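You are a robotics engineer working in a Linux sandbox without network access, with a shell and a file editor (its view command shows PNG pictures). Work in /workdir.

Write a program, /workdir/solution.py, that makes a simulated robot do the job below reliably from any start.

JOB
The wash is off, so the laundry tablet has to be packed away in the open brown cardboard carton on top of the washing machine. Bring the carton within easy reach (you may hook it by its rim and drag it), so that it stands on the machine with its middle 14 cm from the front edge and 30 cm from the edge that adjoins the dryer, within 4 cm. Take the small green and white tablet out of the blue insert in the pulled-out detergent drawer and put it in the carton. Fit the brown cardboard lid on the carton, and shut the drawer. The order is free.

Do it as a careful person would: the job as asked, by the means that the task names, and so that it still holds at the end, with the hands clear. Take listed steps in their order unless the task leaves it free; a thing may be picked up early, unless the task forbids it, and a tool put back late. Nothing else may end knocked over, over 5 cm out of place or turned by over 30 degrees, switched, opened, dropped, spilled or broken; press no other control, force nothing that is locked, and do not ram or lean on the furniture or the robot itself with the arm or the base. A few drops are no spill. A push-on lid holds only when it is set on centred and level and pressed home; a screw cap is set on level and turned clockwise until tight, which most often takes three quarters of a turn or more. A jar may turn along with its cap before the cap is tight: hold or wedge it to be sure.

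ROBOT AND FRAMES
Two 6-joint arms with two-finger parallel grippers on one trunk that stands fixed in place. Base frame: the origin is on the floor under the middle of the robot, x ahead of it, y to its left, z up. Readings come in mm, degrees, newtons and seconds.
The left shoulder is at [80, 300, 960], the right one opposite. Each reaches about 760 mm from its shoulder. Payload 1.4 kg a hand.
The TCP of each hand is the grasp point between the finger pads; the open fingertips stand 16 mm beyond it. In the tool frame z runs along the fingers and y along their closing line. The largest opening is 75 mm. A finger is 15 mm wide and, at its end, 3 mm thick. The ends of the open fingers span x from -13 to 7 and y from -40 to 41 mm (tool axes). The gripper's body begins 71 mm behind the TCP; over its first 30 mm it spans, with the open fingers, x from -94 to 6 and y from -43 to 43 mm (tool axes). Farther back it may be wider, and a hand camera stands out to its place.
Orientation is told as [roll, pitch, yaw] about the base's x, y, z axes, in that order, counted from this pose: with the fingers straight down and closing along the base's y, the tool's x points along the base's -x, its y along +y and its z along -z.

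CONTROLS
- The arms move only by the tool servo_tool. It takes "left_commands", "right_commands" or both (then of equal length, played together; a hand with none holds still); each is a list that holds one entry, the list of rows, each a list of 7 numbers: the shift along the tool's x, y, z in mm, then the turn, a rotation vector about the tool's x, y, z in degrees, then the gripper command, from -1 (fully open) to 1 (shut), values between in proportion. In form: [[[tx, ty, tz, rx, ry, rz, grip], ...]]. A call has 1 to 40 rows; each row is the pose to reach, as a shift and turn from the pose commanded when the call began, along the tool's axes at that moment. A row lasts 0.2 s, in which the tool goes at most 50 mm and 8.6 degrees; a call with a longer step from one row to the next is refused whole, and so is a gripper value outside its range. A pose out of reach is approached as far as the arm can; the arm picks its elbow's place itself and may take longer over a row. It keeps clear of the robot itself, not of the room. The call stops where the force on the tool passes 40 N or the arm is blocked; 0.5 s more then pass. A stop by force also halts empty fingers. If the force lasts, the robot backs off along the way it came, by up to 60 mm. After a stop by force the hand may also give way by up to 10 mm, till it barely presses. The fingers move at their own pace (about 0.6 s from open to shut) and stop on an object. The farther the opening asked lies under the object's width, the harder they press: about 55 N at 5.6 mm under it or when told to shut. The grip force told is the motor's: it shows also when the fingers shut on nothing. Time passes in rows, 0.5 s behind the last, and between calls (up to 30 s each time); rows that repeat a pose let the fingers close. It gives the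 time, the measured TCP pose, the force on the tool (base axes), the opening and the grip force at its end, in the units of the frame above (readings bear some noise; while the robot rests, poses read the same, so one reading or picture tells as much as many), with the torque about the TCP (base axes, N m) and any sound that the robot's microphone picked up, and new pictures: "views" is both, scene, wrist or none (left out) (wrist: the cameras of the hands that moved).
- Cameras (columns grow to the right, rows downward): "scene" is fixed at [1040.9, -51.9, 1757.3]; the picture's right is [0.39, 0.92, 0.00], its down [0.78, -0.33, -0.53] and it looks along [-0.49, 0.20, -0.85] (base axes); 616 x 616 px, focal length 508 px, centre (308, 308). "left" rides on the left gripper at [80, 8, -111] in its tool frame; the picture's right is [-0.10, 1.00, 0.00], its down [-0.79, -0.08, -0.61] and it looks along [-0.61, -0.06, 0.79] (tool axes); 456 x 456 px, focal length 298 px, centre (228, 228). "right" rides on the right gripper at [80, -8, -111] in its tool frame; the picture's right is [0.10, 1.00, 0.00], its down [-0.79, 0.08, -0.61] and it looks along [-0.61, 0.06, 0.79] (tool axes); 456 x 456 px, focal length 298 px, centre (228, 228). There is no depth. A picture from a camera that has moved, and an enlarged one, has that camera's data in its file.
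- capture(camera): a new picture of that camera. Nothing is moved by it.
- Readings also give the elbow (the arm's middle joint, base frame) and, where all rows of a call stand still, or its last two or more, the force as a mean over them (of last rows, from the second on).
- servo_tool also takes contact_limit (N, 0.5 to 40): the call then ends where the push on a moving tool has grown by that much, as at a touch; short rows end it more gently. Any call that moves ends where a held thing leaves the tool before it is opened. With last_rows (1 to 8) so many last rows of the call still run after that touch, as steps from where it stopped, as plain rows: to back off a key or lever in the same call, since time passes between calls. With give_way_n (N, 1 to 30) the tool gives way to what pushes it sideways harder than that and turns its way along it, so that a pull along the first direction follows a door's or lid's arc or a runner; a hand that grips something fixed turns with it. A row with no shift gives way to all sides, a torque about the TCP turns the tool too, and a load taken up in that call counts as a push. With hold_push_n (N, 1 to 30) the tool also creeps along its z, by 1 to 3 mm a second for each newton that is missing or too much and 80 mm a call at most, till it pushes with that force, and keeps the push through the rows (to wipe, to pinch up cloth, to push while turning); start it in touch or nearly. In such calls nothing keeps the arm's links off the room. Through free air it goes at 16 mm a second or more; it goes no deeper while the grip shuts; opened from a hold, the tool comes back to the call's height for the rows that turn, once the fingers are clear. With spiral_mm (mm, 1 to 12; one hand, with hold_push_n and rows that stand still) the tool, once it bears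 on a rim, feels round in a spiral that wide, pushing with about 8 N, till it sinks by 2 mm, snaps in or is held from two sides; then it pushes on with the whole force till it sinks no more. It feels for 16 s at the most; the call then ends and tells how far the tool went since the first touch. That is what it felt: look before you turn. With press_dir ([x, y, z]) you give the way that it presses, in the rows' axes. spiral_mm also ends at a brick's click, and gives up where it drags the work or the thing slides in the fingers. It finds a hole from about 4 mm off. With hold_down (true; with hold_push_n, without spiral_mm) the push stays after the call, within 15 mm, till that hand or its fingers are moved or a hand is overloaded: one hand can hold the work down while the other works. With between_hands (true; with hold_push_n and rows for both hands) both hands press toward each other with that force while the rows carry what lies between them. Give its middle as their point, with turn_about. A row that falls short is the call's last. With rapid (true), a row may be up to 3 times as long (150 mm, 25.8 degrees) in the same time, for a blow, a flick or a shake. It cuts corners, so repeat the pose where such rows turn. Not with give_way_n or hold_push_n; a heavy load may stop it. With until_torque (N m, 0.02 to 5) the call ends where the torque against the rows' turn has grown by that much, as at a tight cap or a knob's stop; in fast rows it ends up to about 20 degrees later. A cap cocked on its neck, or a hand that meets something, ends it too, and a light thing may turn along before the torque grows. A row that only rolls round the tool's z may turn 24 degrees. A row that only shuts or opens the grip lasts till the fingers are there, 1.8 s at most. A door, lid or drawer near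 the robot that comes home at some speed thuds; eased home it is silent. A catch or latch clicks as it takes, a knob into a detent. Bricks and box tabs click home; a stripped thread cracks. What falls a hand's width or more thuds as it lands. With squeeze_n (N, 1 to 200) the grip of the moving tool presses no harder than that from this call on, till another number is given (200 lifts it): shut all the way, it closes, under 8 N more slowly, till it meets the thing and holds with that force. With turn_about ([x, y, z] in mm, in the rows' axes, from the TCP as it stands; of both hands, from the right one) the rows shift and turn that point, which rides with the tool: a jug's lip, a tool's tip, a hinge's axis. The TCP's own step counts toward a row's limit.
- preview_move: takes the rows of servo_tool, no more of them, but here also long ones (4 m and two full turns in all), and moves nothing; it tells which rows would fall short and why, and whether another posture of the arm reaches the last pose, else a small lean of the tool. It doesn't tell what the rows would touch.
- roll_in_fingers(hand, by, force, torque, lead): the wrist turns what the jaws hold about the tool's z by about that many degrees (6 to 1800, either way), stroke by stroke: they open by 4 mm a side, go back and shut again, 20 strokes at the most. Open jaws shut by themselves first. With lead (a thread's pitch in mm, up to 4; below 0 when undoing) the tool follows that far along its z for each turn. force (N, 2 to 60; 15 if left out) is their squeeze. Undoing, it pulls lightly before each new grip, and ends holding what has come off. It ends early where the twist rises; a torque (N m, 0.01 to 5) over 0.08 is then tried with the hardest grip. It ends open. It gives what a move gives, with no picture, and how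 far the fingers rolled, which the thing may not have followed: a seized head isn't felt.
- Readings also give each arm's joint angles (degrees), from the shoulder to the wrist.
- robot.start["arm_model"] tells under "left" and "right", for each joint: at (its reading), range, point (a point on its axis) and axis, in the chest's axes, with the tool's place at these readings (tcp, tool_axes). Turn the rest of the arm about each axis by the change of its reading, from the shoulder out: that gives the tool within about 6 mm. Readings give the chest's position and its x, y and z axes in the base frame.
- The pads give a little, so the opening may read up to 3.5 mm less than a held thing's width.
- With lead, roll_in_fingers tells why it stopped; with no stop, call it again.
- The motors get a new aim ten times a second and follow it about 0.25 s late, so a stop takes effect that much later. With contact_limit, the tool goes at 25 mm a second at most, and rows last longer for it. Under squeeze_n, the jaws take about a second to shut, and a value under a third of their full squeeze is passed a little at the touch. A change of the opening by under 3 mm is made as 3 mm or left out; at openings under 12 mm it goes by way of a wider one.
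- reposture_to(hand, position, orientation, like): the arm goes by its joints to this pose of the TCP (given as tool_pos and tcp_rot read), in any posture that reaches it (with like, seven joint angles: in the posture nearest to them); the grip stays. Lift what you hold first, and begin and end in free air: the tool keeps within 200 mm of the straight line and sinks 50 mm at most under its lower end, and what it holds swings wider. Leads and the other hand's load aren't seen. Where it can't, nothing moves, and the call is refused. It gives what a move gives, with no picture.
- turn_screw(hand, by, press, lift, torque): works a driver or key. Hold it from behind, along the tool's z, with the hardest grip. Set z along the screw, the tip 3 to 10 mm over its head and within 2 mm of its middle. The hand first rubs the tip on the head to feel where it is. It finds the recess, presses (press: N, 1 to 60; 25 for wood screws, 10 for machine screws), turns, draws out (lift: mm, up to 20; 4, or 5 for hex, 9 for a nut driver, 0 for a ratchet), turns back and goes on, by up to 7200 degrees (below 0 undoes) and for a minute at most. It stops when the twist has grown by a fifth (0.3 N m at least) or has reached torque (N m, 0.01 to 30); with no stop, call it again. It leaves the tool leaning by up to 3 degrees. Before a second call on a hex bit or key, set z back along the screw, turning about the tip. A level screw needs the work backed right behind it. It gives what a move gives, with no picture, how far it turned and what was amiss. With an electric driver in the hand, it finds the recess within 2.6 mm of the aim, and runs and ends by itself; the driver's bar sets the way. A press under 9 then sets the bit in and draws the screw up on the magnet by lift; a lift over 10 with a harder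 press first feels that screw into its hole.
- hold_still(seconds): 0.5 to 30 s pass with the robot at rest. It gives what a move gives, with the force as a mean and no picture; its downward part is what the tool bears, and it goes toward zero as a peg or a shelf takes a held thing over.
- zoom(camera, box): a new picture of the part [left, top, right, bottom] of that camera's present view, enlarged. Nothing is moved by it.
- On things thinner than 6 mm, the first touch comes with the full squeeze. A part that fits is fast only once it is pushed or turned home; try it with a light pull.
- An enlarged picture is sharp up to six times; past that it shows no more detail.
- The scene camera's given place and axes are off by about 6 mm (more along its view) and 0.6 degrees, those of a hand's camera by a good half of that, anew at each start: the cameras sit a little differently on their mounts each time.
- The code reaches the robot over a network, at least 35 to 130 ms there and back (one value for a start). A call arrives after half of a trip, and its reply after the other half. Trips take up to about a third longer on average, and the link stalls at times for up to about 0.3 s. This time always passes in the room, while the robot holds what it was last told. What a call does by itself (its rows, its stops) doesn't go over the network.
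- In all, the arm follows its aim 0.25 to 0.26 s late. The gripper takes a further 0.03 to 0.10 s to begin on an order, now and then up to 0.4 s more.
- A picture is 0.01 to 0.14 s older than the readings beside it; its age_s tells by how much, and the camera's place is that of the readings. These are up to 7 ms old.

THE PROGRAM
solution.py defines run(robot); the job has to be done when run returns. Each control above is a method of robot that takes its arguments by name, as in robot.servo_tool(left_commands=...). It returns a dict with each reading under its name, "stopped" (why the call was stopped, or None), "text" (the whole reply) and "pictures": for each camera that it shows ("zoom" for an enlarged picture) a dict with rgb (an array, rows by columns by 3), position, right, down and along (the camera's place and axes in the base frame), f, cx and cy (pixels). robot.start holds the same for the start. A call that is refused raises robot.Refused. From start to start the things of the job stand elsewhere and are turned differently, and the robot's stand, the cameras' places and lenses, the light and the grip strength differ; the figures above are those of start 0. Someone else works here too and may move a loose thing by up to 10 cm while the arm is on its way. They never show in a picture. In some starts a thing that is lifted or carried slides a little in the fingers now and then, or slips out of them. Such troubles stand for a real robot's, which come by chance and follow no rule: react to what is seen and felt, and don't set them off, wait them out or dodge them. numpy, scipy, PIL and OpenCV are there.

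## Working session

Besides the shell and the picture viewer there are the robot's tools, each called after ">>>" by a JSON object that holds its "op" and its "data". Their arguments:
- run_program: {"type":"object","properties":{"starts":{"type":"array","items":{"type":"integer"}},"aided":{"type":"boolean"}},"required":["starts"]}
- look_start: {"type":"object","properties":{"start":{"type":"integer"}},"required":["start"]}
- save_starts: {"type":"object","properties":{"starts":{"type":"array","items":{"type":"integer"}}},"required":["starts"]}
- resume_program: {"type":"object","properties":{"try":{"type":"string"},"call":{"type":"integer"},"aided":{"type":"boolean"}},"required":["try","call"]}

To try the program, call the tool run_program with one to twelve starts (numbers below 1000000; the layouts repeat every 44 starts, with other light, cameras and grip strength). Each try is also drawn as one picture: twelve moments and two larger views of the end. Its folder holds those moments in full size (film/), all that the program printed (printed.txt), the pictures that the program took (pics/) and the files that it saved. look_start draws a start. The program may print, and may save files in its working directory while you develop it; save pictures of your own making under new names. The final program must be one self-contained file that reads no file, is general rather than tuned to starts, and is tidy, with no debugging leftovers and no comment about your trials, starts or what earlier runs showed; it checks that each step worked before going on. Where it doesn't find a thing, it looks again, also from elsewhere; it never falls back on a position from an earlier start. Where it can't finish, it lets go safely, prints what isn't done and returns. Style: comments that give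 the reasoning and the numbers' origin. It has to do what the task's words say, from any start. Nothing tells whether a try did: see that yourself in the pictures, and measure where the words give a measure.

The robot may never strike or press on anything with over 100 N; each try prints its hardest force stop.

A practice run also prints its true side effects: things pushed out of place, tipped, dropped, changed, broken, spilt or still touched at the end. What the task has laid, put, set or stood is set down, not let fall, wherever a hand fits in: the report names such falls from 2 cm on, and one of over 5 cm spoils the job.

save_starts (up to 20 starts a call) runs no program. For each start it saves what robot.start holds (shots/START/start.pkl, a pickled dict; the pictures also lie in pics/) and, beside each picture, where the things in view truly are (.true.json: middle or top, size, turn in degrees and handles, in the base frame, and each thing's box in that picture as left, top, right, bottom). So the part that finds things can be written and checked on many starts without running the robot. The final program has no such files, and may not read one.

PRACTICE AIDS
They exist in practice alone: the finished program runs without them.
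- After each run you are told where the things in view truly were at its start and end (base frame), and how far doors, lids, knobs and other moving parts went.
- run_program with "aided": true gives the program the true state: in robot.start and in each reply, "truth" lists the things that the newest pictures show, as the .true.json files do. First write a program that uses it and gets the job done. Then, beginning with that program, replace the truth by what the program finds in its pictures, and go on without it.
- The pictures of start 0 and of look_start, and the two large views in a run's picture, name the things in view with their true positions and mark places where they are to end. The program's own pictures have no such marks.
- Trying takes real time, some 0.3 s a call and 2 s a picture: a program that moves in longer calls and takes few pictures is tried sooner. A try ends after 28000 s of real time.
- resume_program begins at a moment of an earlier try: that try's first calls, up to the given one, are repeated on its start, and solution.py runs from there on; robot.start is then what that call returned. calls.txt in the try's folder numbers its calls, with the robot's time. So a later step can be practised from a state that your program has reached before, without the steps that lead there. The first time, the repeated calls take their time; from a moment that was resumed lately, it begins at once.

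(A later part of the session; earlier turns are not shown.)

>>> {"op": "run_program", "data": {"starts": [0,2,5,9,18,27], "aided": true}}

```text
start 0: the program ran to its end; ended at 224 s after 151 calls; force stops 0; side effects: none; picture: runs/018_start0/film.png
truly, at the start (base frame, mm): keepsake box middle [744.0, 394.0, 898.0], turned -14.0 degrees; washing machine top top [590.0, 260.0, 850.0], turned -90.0 degrees; laundry tablet middle [404.0, -58.0, 754.0], turned -90.0 degrees; keepsake box lid middle [388.0, 355.0, 862.0], turned -89.0 degrees; washing machine detergent drawer middle [404.0, -83.0, 763.0], slid to 170.0 (shut 0.0, open 170.0); detergent insert middle [404.0, -58.0, 766.0], turned 0.0 degrees; washing machine programme dial middle [582.0, 19.0, 779.0], turned to 0.0 degrees (shut 0.0, open 300.0); laundry soap bar middle [810.0, 206.0, 864.0], turned -90.0 degrees; washing machine start key middle [777.0, 27.0, 775.0], slid to -0.0 (shut 0.0, open 2.0); washing machine power key middle [832.0, 27.0, 775.0], slid to -0.0 (shut 0.0, open 2.0)
truly, at the end (base frame, mm): keepsake box middle [574.0, 186.0, 898.0], turned -90.0 degrees; laundry tablet middle [580.0, 165.0, 862.0], turned -81.0 degrees; keepsake box lid middle [575.0, 188.0, 936.0], turned -90.0 degrees; washing machine detergent drawer middle [404.0, 87.0, 763.0], slid to -0.0 (shut 0.0, open 170.0); detergent insert middle [405.0, 116.0, 766.0], turned -1.0 degrees
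truly, parts that move: washing machine detergent drawer slides from 0 (shut) to 170 (open) mm: 170 at the start, -0 to 170 on the way, -0 at the end; washing machine programme dial turns from 0 (shut) to 300 (open) degrees: 0 at the start, 0 to 0 on the way, 0 at the end; washing machine start key slides from 0 (shut) to 2 (open) mm: -0 at the start, -0 to -0 on the way, -0 at the end; washing machine power key slides from 0 (shut) to 2 (open) mm: -0 at the start, -0 to -0 on the way, -0 at the end; washing machine door turns from 0 (shut) to 125 (open) degrees: 0 at the start, 0 to 0 on the way, 0 at the end; washing machine drum turns from 0 (shut) to 360 (open) degrees: 0 at the start, 0 to 0 on the way, 0 at the end
[10] C(340,453,-14) L(-17,414,-89) carton[-0.1, 1.6, 0.0, -0.0] lid[-2.0, 1.5, 0.5, 0.1] tablet[0.9, 0.0, 0.0, 0.1] -> drag_carton left c2 dip39 to (165,241,-44) 0s
[27] C(172,244,-45) L(-17,413,-89) carton[-0.1, 1.3, 0.0, 0.2] lid[-1.5, 1.3, 0.5, 0.1] tablet[0.8, 0.1, 0.0, -0.2] -> pack_tablet left c10 dip82 0s
hand fix [-5.9 -2.5] 3.0
[52] C(172,245,-45) L(-17,413,-89) carton[-0.6, 0.8, 0.0, 0.1] lid[-1.3, 1.1, 0.5, 0.1] -> shut_drawer right c6 dip30 0s
drawer 3.8 [ -6.3 -17.6  10. ] thud
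[70] C(172,245,-45) L(-17,414,-89) carton[-0.4, 0.7, 0.0, 0.1] lid[-1.6, 1.3, 0.5, 0.1] -> drag_carton left c1 dip63 to (165,241,-90) 1s
[86] C(163,237,88) L(-17,413,-89) carton[-1.1, 1.4, 0.0, 0.3] lid[-1.4, 1.2, 0.5, 0.1] -> slide_lid left c1 dip65 to (10,154,-89) 1s
[104] C(163,237,88) L(11,150,-89) carton[-1.0, 1.4, 0.0, 0.5] lid[0.6, -0.6, 0.5, 0.1] -> put_lid_on right c5 dip12 1s
held change [ 0.3 -0.1 -1.5 -0.8  1.1  0.4]
[125] C(169,237,90) L(170,214,-90) carton[0.5, 0.7, 0.0, -0.2] lid[0.9, 0.1, -0.2, 0.0] -> nudge_lid right c0 dip4 0s
stroke 31 [-4. -2. 48.] 6.9
[138] C(170,244,-90) L(171,245,-90) carton[-0.6, 1.0, 0.0, 0.2] lid[-0.5, 0.2, -1.1, 0.0] -> press_lid left c3 dip65 0s
[151] C(169,244,-90) L(171,245,-90) carton[-1.0, 1.1, 0.0, 0.2] lid[-0.2, 0.2, -1.1, 0.1] -> None  0s
Done.

start 2: the program ran to its end; ended at 202 s after 131 calls; force stops 0; side effects: none; picture: runs/018_start2/film.png
truly, at the start (base frame, mm): keepsake box middle [775.0, 249.0, 898.0], turned 143.0 degrees; washing machine top top [740.0, 210.0, 850.0], turned -90.0 degrees; laundry tablet middle [554.0, -108.0, 754.0], turned -90.0 degrees; keepsake box lid middle [519.0, 307.0, 862.0], turned 105.0 degrees; washing machine detergent drawer middle [554.0, -133.0, 763.0], slid to 170.0 (shut 0.0, open 170.0); detergent insert middle [554.0, -108.0, 766.0], turned 0.0 degrees; washing machine programme dial middle [732.0, -31.0, 779.0], turned to 0.0 degrees (shut 0.0, open 300.0)
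truly, at the end (base frame, mm): keepsake box middle [732.0, 128.0, 898.0], turned 105.0 degrees; keepsake box lid middle [733.0, 127.0, 936.0], turned 105.0 degrees; washing machine detergent drawer middle [554.0, 37.0, 763.0], slid to -0.0 (shut 0.0, open 170.0)
truly, parts that move: washing machine detergent drawer slides from 0 (shut) to 170 (open) mm: 170 at the start, -0 to 170 on the way, -0 at the end; washing machine programme dial turns from 0 (shut) to 300 (open) degrees: 0 at the start, 0 to 0 on the way, 0 at the end; washing machine start key slides from 0 (shut) to 2 (open) mm: -0 at the start, -0 to -0 on the way, -0 at the end; washing machine power key slides from 0 (shut) to 2 (open) mm: -0 at the start, -0 to -0 on the way, -0 at the end; washing machine drum turns from 0 (shut) to 360 (open) degrees: 0 at the start, 0 to 0 on the way, 0 at the end; washing machine door turns from 0 (shut) to 125 (open) degrees: 0 at the start, 0 to 0 on the way, 0 at the end
[10] C(219,359,-37) L(-34,414,-74) carton[0.3, 1.5, 0.0, -0.4] lid[4.0, -0.6, 0.5, 0.8] tablet[2.7, -1.4, 0.0, 0.3] -> drag_carton left c4 dip33 to (-27,177,-67) 0s
[27] C(-26,180,-63) L(-38,417,-75) carton[-0.1, -0.1, 0.0, -0.6] lid[-0.9, 1.9, 0.5, 0.3] tablet[2.7, -1.3, 0.0, -0.5] -> pack_tablet right c8 dip58 0s
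hand fix [-9.1 12. ] 85.0
[48] C(-26,180,-64) L(-38,417,-75) carton[-0.1, -0.1, 0.0, -0.6] lid[-1.0, 2.0, 0.5, 0.3] -> shut_drawer right c7 dip30 0s
drawer -1.7 [-21.2 -19.5   2.1] thud
[71] C(-26,180,-64) L(-38,417,-75) carton[-0.1, -0.1, 0.0, -0.6] lid[-0.9, 1.9, 0.5, 0.3] -> drag_carton left c2 dip39 to (165,241,-79) 1s
[86] C(170,237,-75) L(-38,416,-75) carton[0.3, 0.4, 0.0, -0.4] lid[-0.2, 1.3, 0.5, 0.3] -> put_lid_on left c22 dip12 1s
held change [ 5.5 -6.4  4.   0.1  1.4  0.4]
[106] C(172,235,-75) L(149,225,-73) carton[1.0, 0.2, 0.0, 0.1] lid[5.0, -2.9, 0.5, -0.4] -> nudge_lid left c0 dip4 0s
stroke 33 [-4. 15. 48.] 10.0
[118] C(176,236,-75) L(178,234,-75) carton[0.9, -0.6, 0.0, 0.3] lid[2.1, -1.2, -1.0, -0.2] -> press_lid left c12 dip40 0s
[131] C(177,236,-75) L(178,234,-75) carton[1.0, -0.6, 0.0, 0.4] lid[1.8, -1.3, -0.8, -0.2] -> None  0s
Done.

start 5: the program ran to its end; ended at 315 s after 193 calls; force stops 8, the hardest at 40 N; side effects: none; picture: runs/018_start5/film.png
truly, at the start (base frame, mm): keepsake box middle [740.0, -496.0, 898.0], turned -141.0 degrees; washing machine top top [686.0, -318.0, 850.0], turned 135.0 degrees; laundry tablet middle [593.0, 38.0, 754.0], turned 135.0 degrees; keepsake box lid middle [874.0, -246.0, 862.0], turned 175.0 degrees; washing machine detergent drawer middle [575.0, 56.0, 763.0], slid to 170.0 (shut 0.0, open 170.0); tumble dryer programme dial middle [170.0, -464.0, 779.0], turned to 0.0 degrees (shut 0.0, open 210.0); laundry soap bar middle [493.0, -436.0, 864.0], turned 135.0 degrees; washing machine power key middle [350.0, -325.0, 775.0], slid to -0.0 (shut 0.0, open 2.0); detergent insert middle [593.0, 38.0, 766.0], turned -135.0 degrees; washing machine start key middle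 [389.0, -286.0, 775.0], slid to -0.0 (shut 0.0, open 2.0); tumble dryer cord middle [569.0, -769.0, 781.0]; tumble dryer door middle [74.0, -550.0, 510.0], turned to 0.0 degrees (shut 0.0, open 125.0); tumble dryer plug middle [583.0, -781.0, 1080.0], turned -135.0 degrees; washing machine cord middle [648.0, -703.0, 777.0]
truly, at the end (base frame, mm): keepsake box middle [619.0, -261.0, 898.0], turned -142.0 degrees; washing machine top top [686.0, -318.0, 850.0], turned 135.0 degrees; laundry tablet middle [670.0, -213.0, 862.0], turned 29.0 degrees; keepsake box lid middle [741.0, -86.0, 862.0], turned 152.0 degrees; washing machine detergent drawer middle [695.0, -64.0, 763.0], slid to 0.0 (shut 0.0, open 170.0); detergent insert middle [703.0, -85.0, 766.0], turned -136.0 degrees; washing machine programme dial middle [521.0, -142.0, 779.0], turned to 0.0 degrees (shut 0.0, open 300.0); washing machine power key middle [350.0, -325.0, 775.0], slid to -0.0 (shut 0.0, open 2.0); washing machine start key middle [389.0, -286.0, 775.0], slid to -0.0 (shut 0.0, open 2.0); washing machine door middle [512.0, -141.0, 510.0], turned to 0.0 degrees (shut 0.0, open 125.0); laundry soap bar middle [493.0, -436.0, 864.0], turned 135.0 degrees; tumble dryer programme dial middle [170.0, -464.0, 779.0], turned to 0.0 degrees (shut 0.0, open 210.0)
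truly, parts that move: washing machine detergent drawer slides from 0 (shut) to 170 (open) mm: 170 at the start, -0 to 170 on the way, 0 at the end; tumble dryer programme dial turns from 0 (shut) to 210 (open) degrees: 0 at the start, 0 to 0 on the way, 0 at the end; washing machine power key slides from 0 (shut) to 2 (open) mm: -0 at the start, -0 to -0 on the way, -0 at the end; washing machine start key slides from 0 (shut) to 2 (open) mm: -0 at the start, -0 to -0 on the way, -0 at the end; tumble dryer door turns from 0 (shut) to 125 (open) degrees: 0 at the start, 0 to 0 on the way, 0 at the end; tumble dryer start key slides from 0 (shut) to 2 (open) mm: -0 at the start, -0 to -0 on the way, -0 at the end; washing machine programme dial turns from 0 (shut) to 300 (open) degrees: 0 at the start, 0 to 0 on the way, 0 at the end; washing machine door turns from 0 (shut) to 125 (open) degrees: 0 at the start, 0 to 0 on the way, 0 at the end
0, 0.3] lid[0.2, -0.8, 0.5, -0.5] tablet[-1.2, 0.2, 0.0, -0.4] -> pack_tablet right c19 dip52 0s
hand fix [14.4 15.5] 7.0
[82] C(192,232,-6) L(-20,192,-73) carton[-0.0, -3.6, 0.0, 0.5] lid[0.2, -0.8, 0.5, -0.5] -> shut_drawer left c2 dip10 0s
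Setback: stopped in row 2 (left hand): the force on the tool passed its limit at 40 N (the readings are from after the stop); the commanded pose is now the measured one
[95] C(192,232,-6) L(-20,192,-73) carton[-0.0, -3.7, 0.0, 0.5] lid[0.2, -0.8, 0.5, -0.5] -> shut_drawer left c2 dip10 0s
Setback: stopped in row 2 (left hand): the force on the tool passed its limit at 40 N (the readings are from after the stop); the commanded pose is now the measured one
[110] C(192,232,-6) L(-20,192,-73) carton[-0.0, -3.6, 0.0, 0.5] lid[0.2, -0.8, 0.5, -0.5] -> shut_drawer left c2 dip10 0s
Setback: stopped in row 2 (left hand): the force on the tool passed its limit at 40 N (the readings are from after the stop); the commanded pose is now the measured one
[125] C(192,232,-6) L(-20,192,-73) carton[-0.0, -3.8, 0.0, 0.5] lid[0.2, -0.9, 0.5, -0.5] -> shut_drawer left c2 dip10 0s
Setback: stopped in row 2 (left hand): the force on the tool passed its limit at 40 N (the readings are from after the stop); the commanded pose is now the measured one
[139] C(192,232,-6) L(-20,192,-73) carton[-0.0, -3.6, 0.0, 0.5] lid[0.2, -0.8, 0.5, -0.5] -> shut_drawer left c2 dip10 0s
Setback: stopped in row 2 (left hand): the force on the tool passed its limit at 40 N (the readings are from after the stop); the commanded pose is now the measured one
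[154] C(192,232,-6) L(-20,192,-73) carton[-0.0, -3.6, 0.0, 0.5] lid[0.2, -0.9, 0.5, -0.5] -> shut_drawer left c2 dip10 0s
Setback: stopped in row 2 (left hand): the force on the tool passed its limit at 40 N (the readings are from after the stop); the commanded pose is now the measured one
[168] C(192,232,-6) L(-20,192,-73) carton[-0.0, -3.7, 0.0, 0.5] lid[0.2, -0.9, 0.5, -0.5] -> shut_drawer left c2 dip10 0s
Setback: stopped in row 2 (left hand): the force on the tool passed its limit at 40 N (the readings are from after the stop); the commanded pose is now the measured one
[182] C(192,232,-6) L(-20,192,-73) carton[-0.0, -3.7, 0.0, 0.5] lid[0.3, -0.9, 0.5, -0.5] -> shut_drawer left c2 dip10 0s
Setback: stopped in row 2 (left hand): the force on the tool passed its limit at 40 N (the readings are from after the stop); the commanded pose is now the measured one
Not done: the drawer isn't shut; the lid isn't home

start 9: the program ran to its end; ended at 475 s after 308 calls; force stops 2, the hardest at 40 N; side effects: none; picture: runs/018_start9/film.png
truly, at the start (base frame, mm): keepsake box middle [769.0, 377.0, 898.0], turned -8.0 degrees; laundry tablet middle [504.0, 42.0, 754.0], turned -90.0 degrees; keepsake box lid middle [476.0, 352.0, 862.0], turned 175.0 degrees; washing machine detergent drawer middle [504.0, 17.0, 763.0], slid to 170.0 (shut 0.0, open 170.0); detergent insert middle [504.0, 42.0, 766.0], turned 0.0 degrees; washing machine programme dial middle [682.0, 119.0, 779.0], turned to 0.0 degrees (shut 0.0, open 300.0)
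truly, at the end (base frame, mm): keepsake box middle [684.0, 297.0, 898.0], turned -21.0 degrees; laundry tablet middle [700.0, 276.0, 862.0], turned 152.0 degrees; keepsake box lid middle [690.0, 297.0, 947.0], turned 159.0 degrees; washing machine detergent drawer middle [504.0, 187.0, 763.0], slid to -0.0 (shut 0.0, open 170.0); detergent insert middle [504.0, 218.0, 766.0], turned -1.0 degrees
truly, parts that move: washing machine detergent drawer slides from 0 (shut) to 170 (open) mm: 170 at the start, -0 to 170 on the way, -0 at the end; washing machine programme dial turns from 0 (shut) to 300 (open) degrees: 0 at the start, 0 to 0 on the way, 0 at the end; washing machine start key slides from 0 (shut) to 2 (open) mm: -0 at the start, -0 to -0 on the way, -0 at the end; washing machine power key slides from 0 (shut) to 2 (open) mm: -0 at the start, -0 to -0 on the way, -0 at the end; washing machine door turns from 0 (shut) to 125 (open) degrees: 0 at the start, 0 to 0 on the way, 0 at the end; washing machine drum turns from 0 (shut) to 360 (open) degrees: 0 at the start, 0 to 0 on the way, 0 at the end
k: stopped in row 2 (right hand): the force on the tool passed its limit at 40 N (the readings are from after the stop); the commanded pose is now the measured one
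[75] C(125,193,51) L(-30,310,-5) carton[-0.2, 0.2, 0.0, -0.6] lid[-0.6, 1.7, 0.5, 0.1] -> shut_drawer right c3 dip10 0s
Setback: stopped in row 2 (right hand): the force on the tool passed its limit at 40 N (the readings are from after the stop); the commanded pose is now the measured one
[93] C(125,193,51) L(-30,310,-5) carton[-0.2, 0.3, 0.0, -0.5] lid[-0.6, 1.7, 0.5, 0.1] -> shut_drawer right c3 dip10 0s
drawer -8.2 [-14.5 -29.5  12.4] None
[114] C(124,193,51) L(-30,310,-5) carton[-0.3, 0.4, 0.0, -0.5] lid[-0.6, 1.6, 0.5, 0.1] -> drag_carton left c2 dip51 to (171,229,51) 1s
[129] C(177,221,47) L(-30,311,-5) carton[0.7, 0.8, 0.0, -0.1] lid[-1.0, 2.3, 0.5, 0.2] -> drag_carton left c2 dip39 to (176,238,-13) 1s
[147] C(177,228,-16) L(-31,312,-5) carton[-0.9, 3.1, 0.0, 0.5] lid[-2.4, 3.4, 0.5, 0.2] -> drag_carton left c2 dip45 to (176,238,-16) 1s
[163] C(184,239,-19) L(-30,310,-6) carton[-1.1, 3.6, 0.0, -0.3] lid[-0.6, 0.8, 0.5, -0.7] -> drag_carton left c2 dip45 to (176,238,-4) 1s
[178] C(179,245,-8) L(-30,310,-6) carton[-0.4, 3.0, 0.0, 0.0] lid[-0.7, 1.2, 0.5, -0.6] -> drag_carton left c2 dip45 to (176,238,-8) 1s
[194] C(183,247,-11) L(-29,309,-6) carton[-0.6, 3.4, 0.0, -0.0] lid[-0.4, 0.6, 0.5, -0.7] -> drag_carton left c2 dip45 to (176,238,-11) 1s
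[211] C(183,249,-14) L(-32,312,-5) carton[-1.0, 3.5, 0.0, 0.5] lid[-2.7, 3.7, 0.5, 0.2] -> drag_carton left c2 dip45 to (176,238,-14) 1s
[229] C(181,246,-16) L(-30,309,-6) carton[-0.5, 3.2, 0.0, 0.3] lid[-0.5, 0.7, 0.5, -0.7] -> slide_lid left c0 dip78 to (-57,310,-6) 1s
[246] C(181,246,-16) L(-59,316,-5) carton[-0.5, 3.2, 0.0, 0.3] lid[-1.9, 1.5, 0.5, -0.3] -> drag_carton left c2 dip45 to (165,238,-16) 1s
[263] C(173,245,-18) L(-60,318,-5) carton[-0.9, 2.8, 0.0, -0.4] lid[-3.4, 3.5, 0.5, 0.4] -> put_lid_on right c8 dip12 1s
held change [ 10.2 -18.4  -0.8   0.1  -1.2  -0.6]
[284] C(174,244,-18) L(167,200,-16) carton[-0.5, 2.5, 0.0, -0.1] lid[0.8, 0.5, -0.4, 0.2] -> nudge_lid left c4 dip4 0s
stroke 52 [-13.  17.  60.] 13.3
Setback: neither hand can reach the lid's low side
Setback: neither hand can reach the lid's low side
Setback: neither hand can reach the lid's low side
Setback: neither hand can reach the lid's low side
Setback: neither hand can reach the lid's low side
Setback: neither hand can reach the lid's low side
Not done: the lid isn't home

start 18: the program ran to its end; ended at 231 s after 141 calls; force stops 8, the hardest at 45 N; side effects: none; picture: runs/018_start18/film.png
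truly, at the start (base frame, mm): keepsake box middle [660.0, 563.0, 898.0], turned 127.0 degrees; washing machine top top [590.0, 460.0, 850.0], turned -90.0 degrees; laundry tablet middle [404.0, 142.0, 754.0], turned -90.0 degrees; keepsake box lid middle [384.0, 515.0, 862.0], turned 84.0 degrees; washing machine detergent drawer middle [404.0, 117.0, 763.0], slid to 170.0 (shut 0.0, open 170.0)
truly, at the end (base frame, mm): keepsake box middle [569.0, 382.0, 898.0], turned 156.0 degrees; washing machine top top [590.0, 460.0, 850.0], turned -90.0 degrees; laundry tablet middle [562.0, 388.0, 862.0], turned 155.0 degrees; keepsake box lid middle [384.0, 515.0, 862.0], turned 84.0 degrees; washing machine detergent drawer middle [404.0, 287.0, 763.0], slid to -0.0 (shut 0.0, open 170.0); detergent insert middle [396.0, 314.0, 766.0], turned -1.0 degrees; washing machine programme dial middle [582.0, 219.0, 779.0], turned to 0.0 degrees (shut 0.0, open 300.0); washing machine door middle [588.0, 211.0, 510.0], turned to 0.0 degrees (shut 0.0, open 125.0); washing machine start key middle [777.0, 227.0, 775.0], slid to -0.0 (shut 0.0, open 2.0); laundry soap bar middle [750.0, 360.0, 864.0], turned -90.0 degrees; washing machine power key middle [832.0, 227.0, 775.0], slid to -0.0 (shut 0.0, open 2.0)
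truly, parts that move: washing machine detergent drawer slides from 0 (shut) to 170 (open) mm: 170 at the start, -0 to 170 on the way, -0 at the end; washing machine programme dial turns from 0 (shut) to 300 (open) degrees: 0 at the start, 0 to 0 on the way, 0 at the end; washing machine start key slides from 0 (shut) to 2 (open) mm: -0 at the start, -0 to -0 on the way, -0 at the end; washing machine power key slides from 0 (shut) to 2 (open) mm: -0 at the start, -0 to -0 on the way, -0 at the end; washing machine door turns from 0 (shut) to 125 (open) degrees: 0 at the start, 0 to 0 on the way, 0 at the end; washing machine drum turns from 0 (shut) to 360 (open) degrees: 0 at the start, 0 to 0 on the way, 0 at the end
0.0, -0.2] lid[-0.6, 1.4, 0.5, 0.2] tablet[1.2, 0.3, 0.0, 0.2] -> pack_tablet left c8 dip76 0s
hand fix [  0.9 -10. ] 2.0
[53] C(165,239,-24) L(-21,373,84) carton[0.5, 0.6, 0.0, -0.1] lid[-0.6, 1.4, 0.5, 0.3] -> shut_drawer right c1 dip10 0s
Setback: stopped in row 23 (right hand): the force on the tool passed its limit at 40 N (the readings are from after the stop); the commanded pose is now the measured one
[63] C(165,239,-24) L(-21,373,84) carton[0.7, 0.5, 0.0, -0.0] lid[-0.6, 1.4, 0.5, 0.3] -> shut_drawer right c1 dip10 0s
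Setback: stopped in row 2 (right hand): the force on the tool passed its limit at 40 N (the readings are from after the stop); the commanded pose is now the measured one
[76] C(164,239,-24) L(-21,373,84) carton[0.4, 0.6, 0.0, -0.1] lid[-0.7, 1.4, 0.5, 0.3] -> shut_drawer right c1 dip10 0s
Setback: stopped in row 23 (right hand): the force on the tool passed its limit at 40 N (the readings are from after the stop); the commanded pose is now the measured one
[87] C(165,239,-24) L(-21,373,84) carton[0.6, 0.5, 0.0, -0.0] lid[-0.7, 1.4, 0.5, 0.3] -> shut_drawer right c1 dip10 0s
Setback: stopped in row 2 (right hand): the force on the tool passed its limit at 40 N (the readings are from after the stop); the commanded pose is now the measured one
[99] C(165,239,-24) L(-21,373,84) carton[0.5, 0.6, 0.0, -0.1] lid[-0.6, 1.4, 0.5, 0.3] -> shut_drawer right c1 dip10 0s
Setback: stopped in row 2 (right hand): the force on the tool passed its limit at 40 N (the readings are from after the stop); the commanded pose is now the measured one
[111] C(165,239,-24) L(-21,373,84) carton[0.5, 0.6, 0.0, -0.0] lid[-0.7, 1.4, 0.5, 0.3] -> shut_drawer right c1 dip10 0s
Setback: stopped in row 2 (right hand): the force on the tool passed its limit at 42 N (the readings are from after the stop); the commanded pose is now the measured one
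[123] C(165,239,-24) L(-21,373,84) carton[0.5, 0.6, 0.0, -0.0] lid[-0.6, 1.4, 0.5, 0.3] -> shut_drawer right c1 dip10 0s
Setback: stopped in row 2 (right hand): the force on the tool passed its limit at 45 N (the readings are from after the stop); the commanded pose is now the measured one
[135] C(165,239,-24) L(-21,373,84) carton[0.5, 0.6, 0.0, -0.1] lid[-0.5, 1.3, 0.5, 0.3] -> shut_drawer right c1 dip10 0s
Setback: stopped in row 23 (right hand): the force on the tool passed its limit at 40 N (the readings are from after the stop); the commanded pose is now the measured one
Not done: the drawer isn't shut; the lid isn't home

start 27: the program ran to its end; ended at 238 s after 156 calls; force stops 0; side effects: none; picture: runs/018_start27/film.png
truly, at the start (base frame, mm): keepsake box middle [317.0, 736.0, 898.0], turned 117.0 degrees; washing machine top top [375.0, 672.0, 850.0], turned -45.0 degrees; laundry tablet middle [468.0, 315.0, 754.0], turned -45.0 degrees; keepsake box lid middle [214.0, 539.0, 862.0], turned -54.0 degrees; washing machine detergent drawer middle [486.0, 297.0, 763.0], slid to 170.0 (shut 0.0, open 170.0)
truly, at the end (base frame, mm): keepsake box middle [425.0, 612.0, 898.0], turned 163.0 degrees; laundry tablet middle [403.0, 635.0, 862.0], turned -15.0 degrees; keepsake box lid middle [423.0, 611.0, 936.0], turned -17.0 degrees; washing machine detergent drawer middle [366.0, 418.0, 763.0], slid to -0.0 (shut 0.0, open 170.0); detergent insert middle [347.0, 437.0, 766.0], turned 45.0 degrees
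truly, parts that move: washing machine detergent drawer slides from 0 (shut) to 170 (open) mm: 170 at the start, -0 to 170 on the way, -0 at the end; washing machine programme dial turns from 0 (shut) to 300 (open) degrees: 0 at the start, 0 to 0 on the way, 0 at the end; washing machine door turns from 0 (shut) to 125 (open) degrees: 0 at the start, 0 to 0 on the way, 0 at the end; washing machine start key slides from 0 (shut) to 2 (open) mm: -0 at the start, -0 to -0 on the way, -0 at the end; washing machine power key slides from 0 (shut) to 2 (open) mm: -0 at the start, -0 to -0 on the way, -0 at the end; washing machine drum turns from 0 (shut) to 360 (open) degrees: 0 at the start, 0 to 0 on the way, 0 at the end
[10] C(190,405,72) L(-24,339,81) carton[-2.6, 2.4, 0.0, 0.4] lid[-2.9, 0.9, 0.5, -0.3] tablet[1.6, 1.9, 0.0, -0.1] -> pack_tablet left c10 dip76 0s
hand fix [-5.2  1.8] -1.0
[32] C(190,405,72) L(-24,339,81) carton[-2.2, 2.3, 0.0, 0.4] lid[-3.4, 0.9, 0.5, -0.3] -> shut_drawer right c12 dip0 0s
drawer -9.9 [  3.  -23.4   1.3] None
[59] C(190,406,72) L(-24,339,81) carton[-2.9, 2.4, 0.0, 0.4] lid[-3.0, 1.0, 0.5, -0.3] -> slide_lid left c3 dip78 to (50,124,81) 0s
[74] C(190,406,72) L(48,125,80) carton[-2.7, 2.4, 0.0, 0.4] lid[-1.2, 0.6, 0.5, -0.4] -> drag_carton left c2 dip45 to (221,239,-63) 0s
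[91] C(225,253,-63) L(48,126,80) carton[-1.9, 1.8, 0.0, -0.2] lid[-1.8, 0.4, 0.5, -0.4] -> put_lid_on left c121 dip12 0s
held change [-2.3  7.7  1.5 -0.7  0.2  0.3]
[112] C(229,245,-61) L(203,228,-61) carton[-0.5, 2.0, 0.0, 0.2] lid[0.1, 1.4, -1.4, 0.1] -> nudge_lid left c1 dip12 0s
stroke 39 [-3. 11. 47.] 10.4
[126] C(237,249,-61) L(241,247,-61) carton[-0.5, 1.9, 0.0, -0.0] lid[2.3, 1.9, 1.1, 0.1] -> press_lid left c3 dip65 0s
[139] C(239,250,-61) L(243,247,-61) carton[-0.6, 1.3, 0.0, -0.0] lid[3.6, 1.3, 2.2, -0.0] -> slide_lid left c7 dip52 to (179,238,-61) 0s
[156] C(179,239,-62) L(179,238,-62) carton[-0.3, 1.7, 0.0, 0.5] lid[1.9, 1.6, 0.5, 0.4] -> None  0s
Done.
```

```bash
cd /workdir/runs; head -c 1500 018_start5/printed.txt; echo; grep -n "shut_drawer" 018_start5/trace.txt | head -8 | cut -c1-260; grep -n "shut_drawer" 018_start18/trace.txt | head -6 | cut -c1-260; echo; head -5 018_start9/printed.txt; sed -n '264,310p' 018_start9/trace.txt | cut -c1-300
```

```text
[10] C(274,485,-6) L(-1,400,-50) carton[0.2, -5.2, 0.0, 0.1] lid[0.3, -1.7, 0.5, 0.2] tablet[-1.1, 0.2, 0.0, -0.3] -> slide_lid right c27 dip31 to (-40,190,-50) 0s
[24] C(274,485,-6) L(-25,227,-72) carton[0.2, -5.3, 0.0, 0.1] lid[-0.0, -1.4, 0.5, -0.4] tablet[-1.1, 0.2, 0.0, -0.4] -> slide_lid right c13 dip40 to (-20,190,-72) 0s
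[41] C(273,485,-6) L(-20,193,-73) carton[0.2, -5.1, 0.0, 0.1] lid[0.4, -1.1, 0.5, -0.5] tablet[-1.1, 0.1, 0.0, -0.3] -> drag_carton right c2 dip33 to (190,229,-6) 0s
[58] C(192,231,-7) L(-20,192,-73) carton[-0.4, -3.4, 0.0, 0.3] lid[0.2, -0.8, 0.5, -0.5] tablet[-1.2, 0.2, 0.0, -0.4] -> pack_tablet right c19 dip52 0s
hand fix [14.4 15.5] 7.0
[82] C(192,232,-6) L(-20,192,-73) carton[-0.0, -3.6, 0.0, 0.5] lid[0.2, -0.8, 0.5, -0.5] -> shut_drawer left c2 dip10 0s
Setback: stopped in row 2 (left hand): the force on the tool passed its limit at 40 N (the readings are from after the stop); the commanded pose is now the measured one
[95] C(192,232,-6) L(-20,192,-73) carton[-0.0, -3.7, 0.0, 0.5] lid[0.2, -0.8, 0.5, -0.5] -> shut_drawer left c2 dip10 0s
Setback: stopped in row 2 (left hand): the force on the tool passed its limit at 40 N (the readings are from after the stop); the commanded pose is now the measured one
[110] C(192,232,-6) L(-20,192,-73) carton[-0.0, -3.6, 0.0, 0.5] lid[0.2, -0.8, 0.5, -0.5] -> shut_drawer left c2 dip10 0s
Setback: stopped in row 2 (left hand): the force on the tool passed its limit at 40 N (the readings are from after the stop)
83:83 shut_drawer.visit.grip.play l x1 t118.8 [303.6, 299.3, 1014.0] [-0.1, -14.9, 0.1] F[-0.2, 0.9, -0.4] gap 0.0 44.9  
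84:84 shut_drawer.visit.travel.play l x20 t123.4 [506.6, 130.2, 809.4] [-70.6, -59.5, 18.7] F[0.4, 0.9, 3.0] gap 0.0 45.4  
85:85 shut_drawer.settle.glide.play l x1 t124.3 [502.4, 127.9, 803.1] [-70.2, -58.4, 17.9] F[-0.6, 0.8, 4.0] gap 0.0 45.2  
86:86 shut_drawer.glide.play l x23 t129.5 [637.2, -13.3, 807.0] [-71.4, -57.8, 17.4] F[-14.5, 6.9, 6.7] gap 0.0 45.6   drawer ([692.0, -62.0, 763.0], None, None)
87:87 shut_drawer.glide.play l x2 t130.5 [638.5, -14.2, 807.0] [-71.5, -57.1, 16.9] F[-14.9, 10.1, 7.1] gap 0.0 45.0   drawer ([693.0, -62.0, 763.0], None, None)
88:88 shut_drawer.glide.play l x2 t131.6 [639.3, -15.2, 806.2] [-71.7, -56.7, 16.3] F[-21.1, 12.5, 9.8] gap 0.0 44.7   drawer ([694.0, -63.0, 763.0], None, None)
89:89 shut_drawer.glide.play l x2 t132.6 [640.8, -16.8, 806.3] [-71.8, -56.5, 16.0] F[-22.1, 15.1, 9.5] gap 0.0 45.6   drawer ([695.0, -64.0, 763.0], None, None)
90:90 shut_drawer.glide.play l x2 t133.7 [634.7, -19.7, 806.7] [-72.0, -55.0, 13.4] F[3.2, -0.5, -1.0] gap 0.0 0.0 stopped in row 2 (left hand): the force on the tool passed its limit at 40 N (the readings are from after the stop); the commanded pose is now th
54:54 shut_drawer.visit.grip.play r x1 t76.9 [303.2, -298.3, 1014.6] [0.2, -14.9, -0.3] F[2.0, 1.1, 0.5] gap 0.0 44.8  
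55:55 shut_drawer.visit.travel.play r x20 t81.5 [405.8, 15.1, 808.8] [-1.7, -80.3, 80.9] F[-0.3, -1.2, 1.2] gap 0.0 44.6  
56:56 shut_drawer.settle.glide.play r x1 t82.3 [401.8, 15.3, 803.6] [0.9, -80.0, 79.2] F[-1.1, -1.0, 2.2] gap 0.0 44.5  
57:57 shut_drawer.glide.play r x23 t87.7 [400.5, 189.6, 807.9] [20.5, -78.3, 63.6] F[1.5, -1.5, -0.7] gap 0.1 0.7 stopped in row 23 (right hand): the force on the tool passed its limit at 40 N (the readings are from after the stop); the commanded pose is now t
58:58 shut_drawer.visit.glide.play r x4 t89.1 [398.9, 147.5, 799.3] [18.6, -77.9, 64.2] F[2.3, 4.5, -4.3] gap 0.0 0.0  ['stops so far: 1, the hardest at 40 N']
64:64 shut_drawer.visit.grip.play r x1 t95.6 [293.4, -293.3, 1011.8] [0.3, -15.8, -0.4] F[1.0, 0.4, -0.5] gap 0.0 0.0  ['stops so far: 1, the hardest at 40 N']

[10] C(264,336,-8) L(-31,312,-5) carton[0.3, 2.9, 0.0, 0.1] lid[-2.2, 3.5, 0.5, 0.3] tablet[1.4, -0.3, 0.0, -0.6] -> drag_carton left c9 dip27 to (165,206,52) 0s
[29] C(143,194,52) L(-31,311,-5) carton[-0.4, 1.3, 0.0, 0.0] lid[-1.5, 2.4, 0.5, -0.0] tablet[1.2, -0.4, 0.0, -1.0] -> pack_tablet left c10 dip76 0s
hand fix [  6.4 -12. ] 8.0
[57] C(125,193,51) L(-30,310,-5) carton[-0.3, 0.4, 0.0, -0.5] lid[-0.6, 1.7, 0.5, 0.1] -> shut_drawer right c3 dip10 0s
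Setback: stopped in row 2 (right hand): the force on the tool passed its limit at 40 N (the readings are from after the stop); the commanded pose is now the measured one
264 put_lid_on.grip.play r x1 t398.4 [303.2, -295.8, 1011.2] [0.1, -15.1, 0.8] F[2.5, -1.0, 0.7] gap 62.3 0.0  ['stops so far: 2, the hardest at 40 N']
265 put_lid_on.travel.play r x26 t404.2 [373.7, 259.1, 880.5] [-78.3, 0.3, 175.4] F[-1.6, -2.4, 2.4] gap 62.3 0.1  ['stops so far: 2, the hardest at 40 N']
266 put_lid_on.lid_stands_still.lid_now.measure.close_view 
267 put_lid_on.settle.glide.play r x1 t405.3 [374.3, 257.7, 876.0] [-78.2, 0.1, 175.5] F[-0.1, 0.7, 0.4] gap 62.3 0.0  ['stops so far: 2, the hardest at 40 N']
268 put_lid_on.settle.glide.play r x1 t406.1 [375.1, 257.1, 875.6] [-78.2, 0.1, 175.6] F[-0.7, 0.6, 2.2] gap 62.3 0.1  ['stops so far: 2, the hardest at 40 N']
269 put_lid_on.carrying.reach.glide.play r x6 t408.0 [381.1, 295.2, 865.7] [-78.2, 0.5, 175.5] F[-3.2, -5.9, 3.0] gap 62.3 0.0  ['stops so far: 2, the hardest at 40 N']
270 put_lid_on.carrying.reach.settle.glide.play r x1 t409.0 [380.3, 299.4, 865.6] [-78.1, 0.1, 175.4] F[-2.0, -5.4, -0.3] gap 62.3 0.0  ['stops so far: 2, the hardest at 40 N']
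271 put_lid_on.carrying.grip.play r x1 t412.4 [381.9, 302.3, 876.3] [-80.1, 1.5, 175.4] F[-3.5, -3.7, 2.9] gap 27.9 17.1  ['stops so far: 2, the hardest at 40 N'] lid ([448.0, 358.0, 863.0], 175.0, 1)
272 put_lid_on.carrying.glide.play r x5 t415.7 [380.0, 301.3, 905.8] [-78.4, 0.7, 175.3] F[1.5, 2.7, 0.7] gap 24.4 17.8  ['stops so far: 2, the hardest at 40 N'] lid ([446.0, 354.0, 879.0], 173.0, 12)
273 put_lid_on.measure.close_view 
274 put_lid_on.hold_over_carton.travel.play r x22 t421.4 [630.8, 180.2, 1044.8] [-94.5, -7.3, 165.6] F[0.3, 1.1, -0.3] gap 24.2 17.5  ['stops so far: 2, the hardest at 40 N'] carton ([680.0, 285.0, 898.0], -18.0, 0) tablet ([696.0, 266.0, 862.0], 155.0, 0) lid ([705.0, 226.0, 1026.0], 164.0, 11)
275 put_lid_on.hold_over_carton.reach.glide.play r x2 t423.0 [634.8, 177.0, 1031.9] [-94.8, -6.9, 165.5] F[-4.1, -1.9, 1.7] gap 24.2 16.9  ['stops so far: 2, the hardest at 40 N'] lid ([709.0, 223.0, 1015.0], 164.0, 11)
276 put_lid_on.hold_over_carton.measure.close_view  lid ([709.0, 223.0, 1016.0], 164.0, 11)
277 put_lid_on.hold_over_carton.carton_stands_still.measure.close_view  lid ([710.0, 222.0, 1015.0], 164.0, 11)
278 put_lid_on.reach.glide.play r x4 t425.1 [626.4, 191.4, 1013.6] [-94.4, -8.0, 165.8] F[-3.6, -2.4, 1.2] gap 24.2 17.6  ['stops so far: 2, the hardest at 40 N'] lid ([703.0, 234.0, 994.0], 164.0, 12)
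279 put_lid_on.glide.play r x17 t429.2 [592.2, 204.4, 969.4] [-94.8, 0.5, 165.1] F[8.1, 5.6, -1.2] gap 24.2 17.2  ['stops so far: 2, the hardest at 40 N'] lid ([671.0, 246.0, 959.0], 163.0, 5)
280 put_lid_on.grip.play r x1 t430.4 [592.0, 203.7, 967.6] [-94.7, 0.5, 165.1] F[0.3, -0.4, 0.1] gap 74.8 0.1  ['stops so far: 2, the hardest at 40 N'] lid ([671.0, 243.0, 953.0], 164.0, 15)
281 put_lid_on.glide.play r x7 t432.5 [571.6, 161.9, 951.7] [-93.8, 0.1, 165.5] F[4.8, 3.9, -2.5] gap 74.8 0.0  ['stops so far: 2, the hardest at 40 N']
282 stand_back.travel.play r x22 t437.6 [302.5, -293.8, 1012.6] [0.3, -15.8, 0.6] F[1.6, 0.4, 0.4] gap 74.8 0.1  ['stops so far: 2, the hardest at 40 N']
283 survey.wide_view 
284 survey.measure_covered.close_view 
285 nudge_lid.visit.grip.play l x1 t442.6 [263.8, 298.2, 1091.7] [-0.6, -35.2, -0.9] F[0.7, 1.6, 3.0] gap 16.4 0.0  ['stops so far: 2, the hardest at 40 N']
286 nudge_lid.visit.travel.play l x22 t447.6 [583.5, 141.9, 949.2] [85.8, -0.8, -64.2] F[-2.7, 2.4, 0.6] gap 16.4 0.0  ['stops so far: 2, the hardest at 40 N']
287 nudge_lid.lid_stands_still.lid_now.measure.close_view 
288 nudge_lid.settle.glide.play l x2 t449.0 [590.5, 142.9, 940.8] [86.0, -0.2, -63.7] F[-2.1, 0.0, -0.1] gap 16.4 0.0  ['stops so far: 2, the hardest at 40 N']
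289 nudge_lid.settle.glide.play l x1 t449.9 [592.3, 148.6, 941.1] [86.0, -0.1, -63.1] F[-4.4, 3.4, 1.2] gap 16.4 0.1  ['stops so far: 2, the hardest at 40 N']
290 nudge_lid.glide.play l x2 t450.9 [598.7, 161.3, 940.0] [86.0, -0.1, -62.9] F[-0.1, 0.2, 0.7] gap 16.4 0.0  ['stops so far: 2, the hardest at 40 N']
291 nudge_lid.glide.play l x7 t452.9 [616.3, 209.7, 937.9] [85.2, 0.9, -63.2] F[4.1, -3.0, -2.5] gap 16.5 0.0  ['stops so far: 2, the hardest at 40 N'] carton ([680.0, 287.0, 898.0], -19.0, 0) tablet ([697.0, 267.0, 862.0], 154.0, 0) lid ([684.0, 270.0, 957.0], 158.0, 13)
292 nudge_lid.measure_covered.close_view 
293 nudge_lid.glide.play l x4 t454.8 [624.0, 232.6, 941.4] [85.1, 0.9, -63.3] F[4.5, -2.9, -3.2] gap 16.4 0.0  ['stops so far: 2, the hardest at 40 N'] carton ([684.0, 297.0, 898.0], -21.0, 0) tablet ([700.0, 276.0, 862.0], 152.0, 0) lid ([690.0, 297.0, 947.0], 159.0, 7)
294 nudge_lid.measure_covered.close_view 
295 nudge_lid.visit.glide.play l x3 t456.7 [611.9, 205.2, 942.2] [85.2, 1.4, -63.3] F[-0.8, 1.2, -2.3] gap 16.4 0.1  ['stops so far: 2, the hardest at 40 N']
296 stand_back.travel.play l x23 t461.9 [266.9, 302.6, 1092.2] [-0.1, -35.5, -1.1] F[2.9, 0.0, 0.7] gap 16.4 0.1  ['stops so far: 2, the hardest at 40 N']
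297 survey.wide_view 
298 survey.measure_covered.close_view 
299 survey.wide_view 
300 survey.measure_covered.close_view 
301 survey.wide_view 
302 survey.measure_covered.close_view 
303 survey.wide_view 
304 survey.measure_covered.close_view 
305 survey.wide_view 
306 survey.measure_covered.close_view 
307 survey.wide_view 
308 survey.measure_covered.close_view 
```

View /workdir/runs/018_start9/film.png

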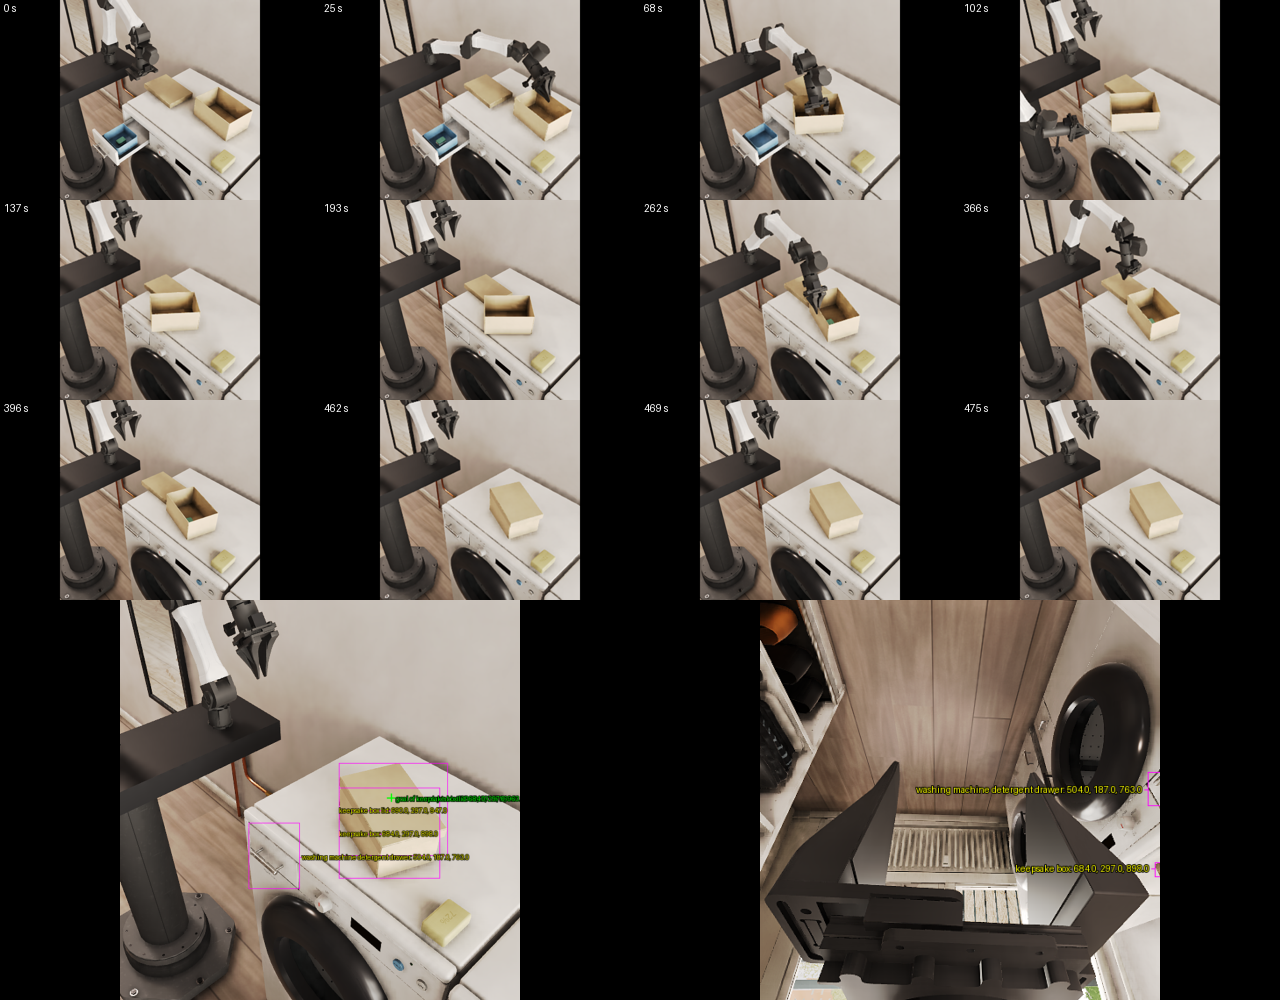

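```bash
cd /workdir/dev; cat rl.py; cat fake.py; cat viz.py | head -40; cat pics.py
```

```text
"helpers to replay run logs"
import sys,pickle,glob,re
sys.path.insert(0,'/workdir/dev')
from sol import *
import viz
np.set_printoptions(linewidth=200,suppress=True,precision=2)
class Run:
    def __init__(s,name):
        s.d='/workdir/runs/'+name; s.log=pickle.load(open(s.d+'/log.pkl','rb')); s.lines=open(s.d+'/trace.txt').read().split('\n')
    def calls(s,w): return [int(l.split()[0]) for l in s.lines if w in l]
    def pic(s,k): return list(s.log[k-1][2]['pictures'].values())[0]
    def truth(s,k):
        T={}
        for n,_,r in s.log[:k]:
            for t in r.get('truth') or []: T[t['name']]=t
        return T
    def scene(s,k,upto=None):
        "a scene whose robot replays the log from call k on; the machine is located as in the run"
        run=s
        class R:
            class Refused(Exception): pass
            n=k-1
            def capture(r,camera): r.n+=1; return run.log[r.n-1][2]
            def zoom(r,camera,box): r.n+=1; return run.log[r.n-1][2]
        def readings(k): return next(r for n,_,r in s.log[:k][::-1] if 'left_tool_pos' in r and n=='servo_tool')
        r=R(); r.start=dict(readings(k)); r.start['pictures']=viz.load(0)[0]['pictures']
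        l=Link(r); sc=Scene(l,{h:Arm(l,h) for h in HANDS})
        c=s.calls('locate.wide')[-1]; r.n=c-1; l.readings=readings(c); sc.locate()
        r.n=k-1; l.readings=readings(k)
        return sc
from sol import *
import viz, kin, copy
class Fake:
    "replays a saved start; zooms are cut from the wide picture"
    class Refused(Exception): pass
    def __init__(s,i): s.start,s.T=viz.load(i)
    def capture(s,camera): return {'pictures':s.start['pictures']}
    def zoom(s,camera,box):
        p=dict(s.start['pictures'][camera]); k=616/(box[2]-box[0])
        p['rgb']=cv2.resize(p['rgb'][box[1]:box[3],box[0]:box[2]],(616,616),interpolation=cv2.INTER_CUBIC)
        p['f']*=k; p['cx']=(p['cx']-box[0])*k; p['cy']=(p['cy']-box[1])*k
        return {'pictures':{'zoom':p}}
def e(p,t): return (np.append(p[:2,3]-t['centre'][:2],wrapped(yaw_of(p)-t['yaw'],180)) if p is not None else np.full(3,99.))
if __name__=='__main__':
    import sys
    for i in range(int(sys.argv[1]),60,2):
        r=Fake(i); l=Link(r); arms={h:Arm(l,h) for h in HANDS}; sc=Scene(l,arms); T=r.T
        assert sc.locate(); sc.sight_things(sc.overview)
        tab=sc.sight_tablet(sc.close_view(sc.machine[:3,3]+[0,0,760],100))
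        so=T.get('laundry soap bar')
        print(i,*np.concatenate([e(sc.machine@turn('z',90),T['laundry tablet']),e(sc.carton,T['keepsake box']),e(sc.lid,T['keepsake box lid']),e(tab,T['laundry tablet'])]).round(1),'#',None if sc.soap is None else (sc.local(sc.soap[0][:3,3]).round()[:2],sc.soap[1].round()[:2]), e(sc.soap[0],so).round() if so and sc.soap else '')
import numpy as np, cv2, pickle
from kin import *
def proj(c,P):
    d=np.asarray(P,float)-c['position']; z=d@c['along']
    return np.stack([c['cx']+c['f']*(d@c['right'])/z,c['cy']+c['f']*(d@c['down'])/z],-1),z
def box_edges(cen,size,yaw):
    s=np.array(size)/2; R=rz(yaw); E=[]
    for ax in range(3):
        for a in(-1,1):
            for b in(-1,1):
                v=np.zeros(3); v[(ax+1)%3]=a; v[(ax+2)%3]=b; u=np.zeros(3); u[ax]=1
                E.append([cen+R@((v-u)*s),cen+R@((v+u)*s)])
    return E
def draw(im,c,E,col=(255,0,0),sc=1):
    for a,b in E:
        P=np.linspace(a,b,20); uv,z=proj(c,P); uv=uv[z>20]
        if len(uv)>1: cv2.polylines(im,[np.round((uv*sc-0.5)*16).clip(-1e6,1e6).astype(np.int32)],False,col,1,cv2.LINE_AA,4)
def truth_overlay(c,truth):
    im=c['rgb'].copy()
    for t in truth:
        if 'size' in t and 'centre' in t: draw(im,c,box_edges(np.array(t['centre']),t['size'],t['yaw']))
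    return im
def grid(ims,out,n=3,sz=None):
    sz=sz or max(i.shape[0] for i in ims)
    ims=[cv2.resize(i,(sz,sz),interpolation=cv2.INTER_AREA if i.shape[0]>sz else cv2.INTER_CUBIC) for i in ims]
    while len(ims)%n: ims.append(ims[0]*0)
    cv2.imwrite(out,np.vstack([np.hstack(ims[k:k+n]) for k in range(0,len(ims),n)])[...,::-1])
import json
def load(i):
    s=pickle.load(open(f'/workdir/shots/{i}/start.pkl','rb'))
    T={t['name']:t for t in json.load(open(f'/workdir/shots/{i}/pics/000_scene.true.json'))['things']}
    return s,T
import sys,pickle,glob
sys.path.insert(0,'/workdir/dev')
import viz
d=glob.glob(f'/workdir/runs/{int(sys.argv[1]):03d}_*')[0]
log=pickle.load(open(d+'/log.pkl','rb'))
ims=[list(log[int(k)-1][2]['pictures'].values())[0]['rgb'] for k in sys.argv[2:]]
viz.grid(ims,'/tmp/p.png',n=min(len(ims),3 if len(ims)!=4 else 2),sz=616 if len(ims)<5 else 480)
```

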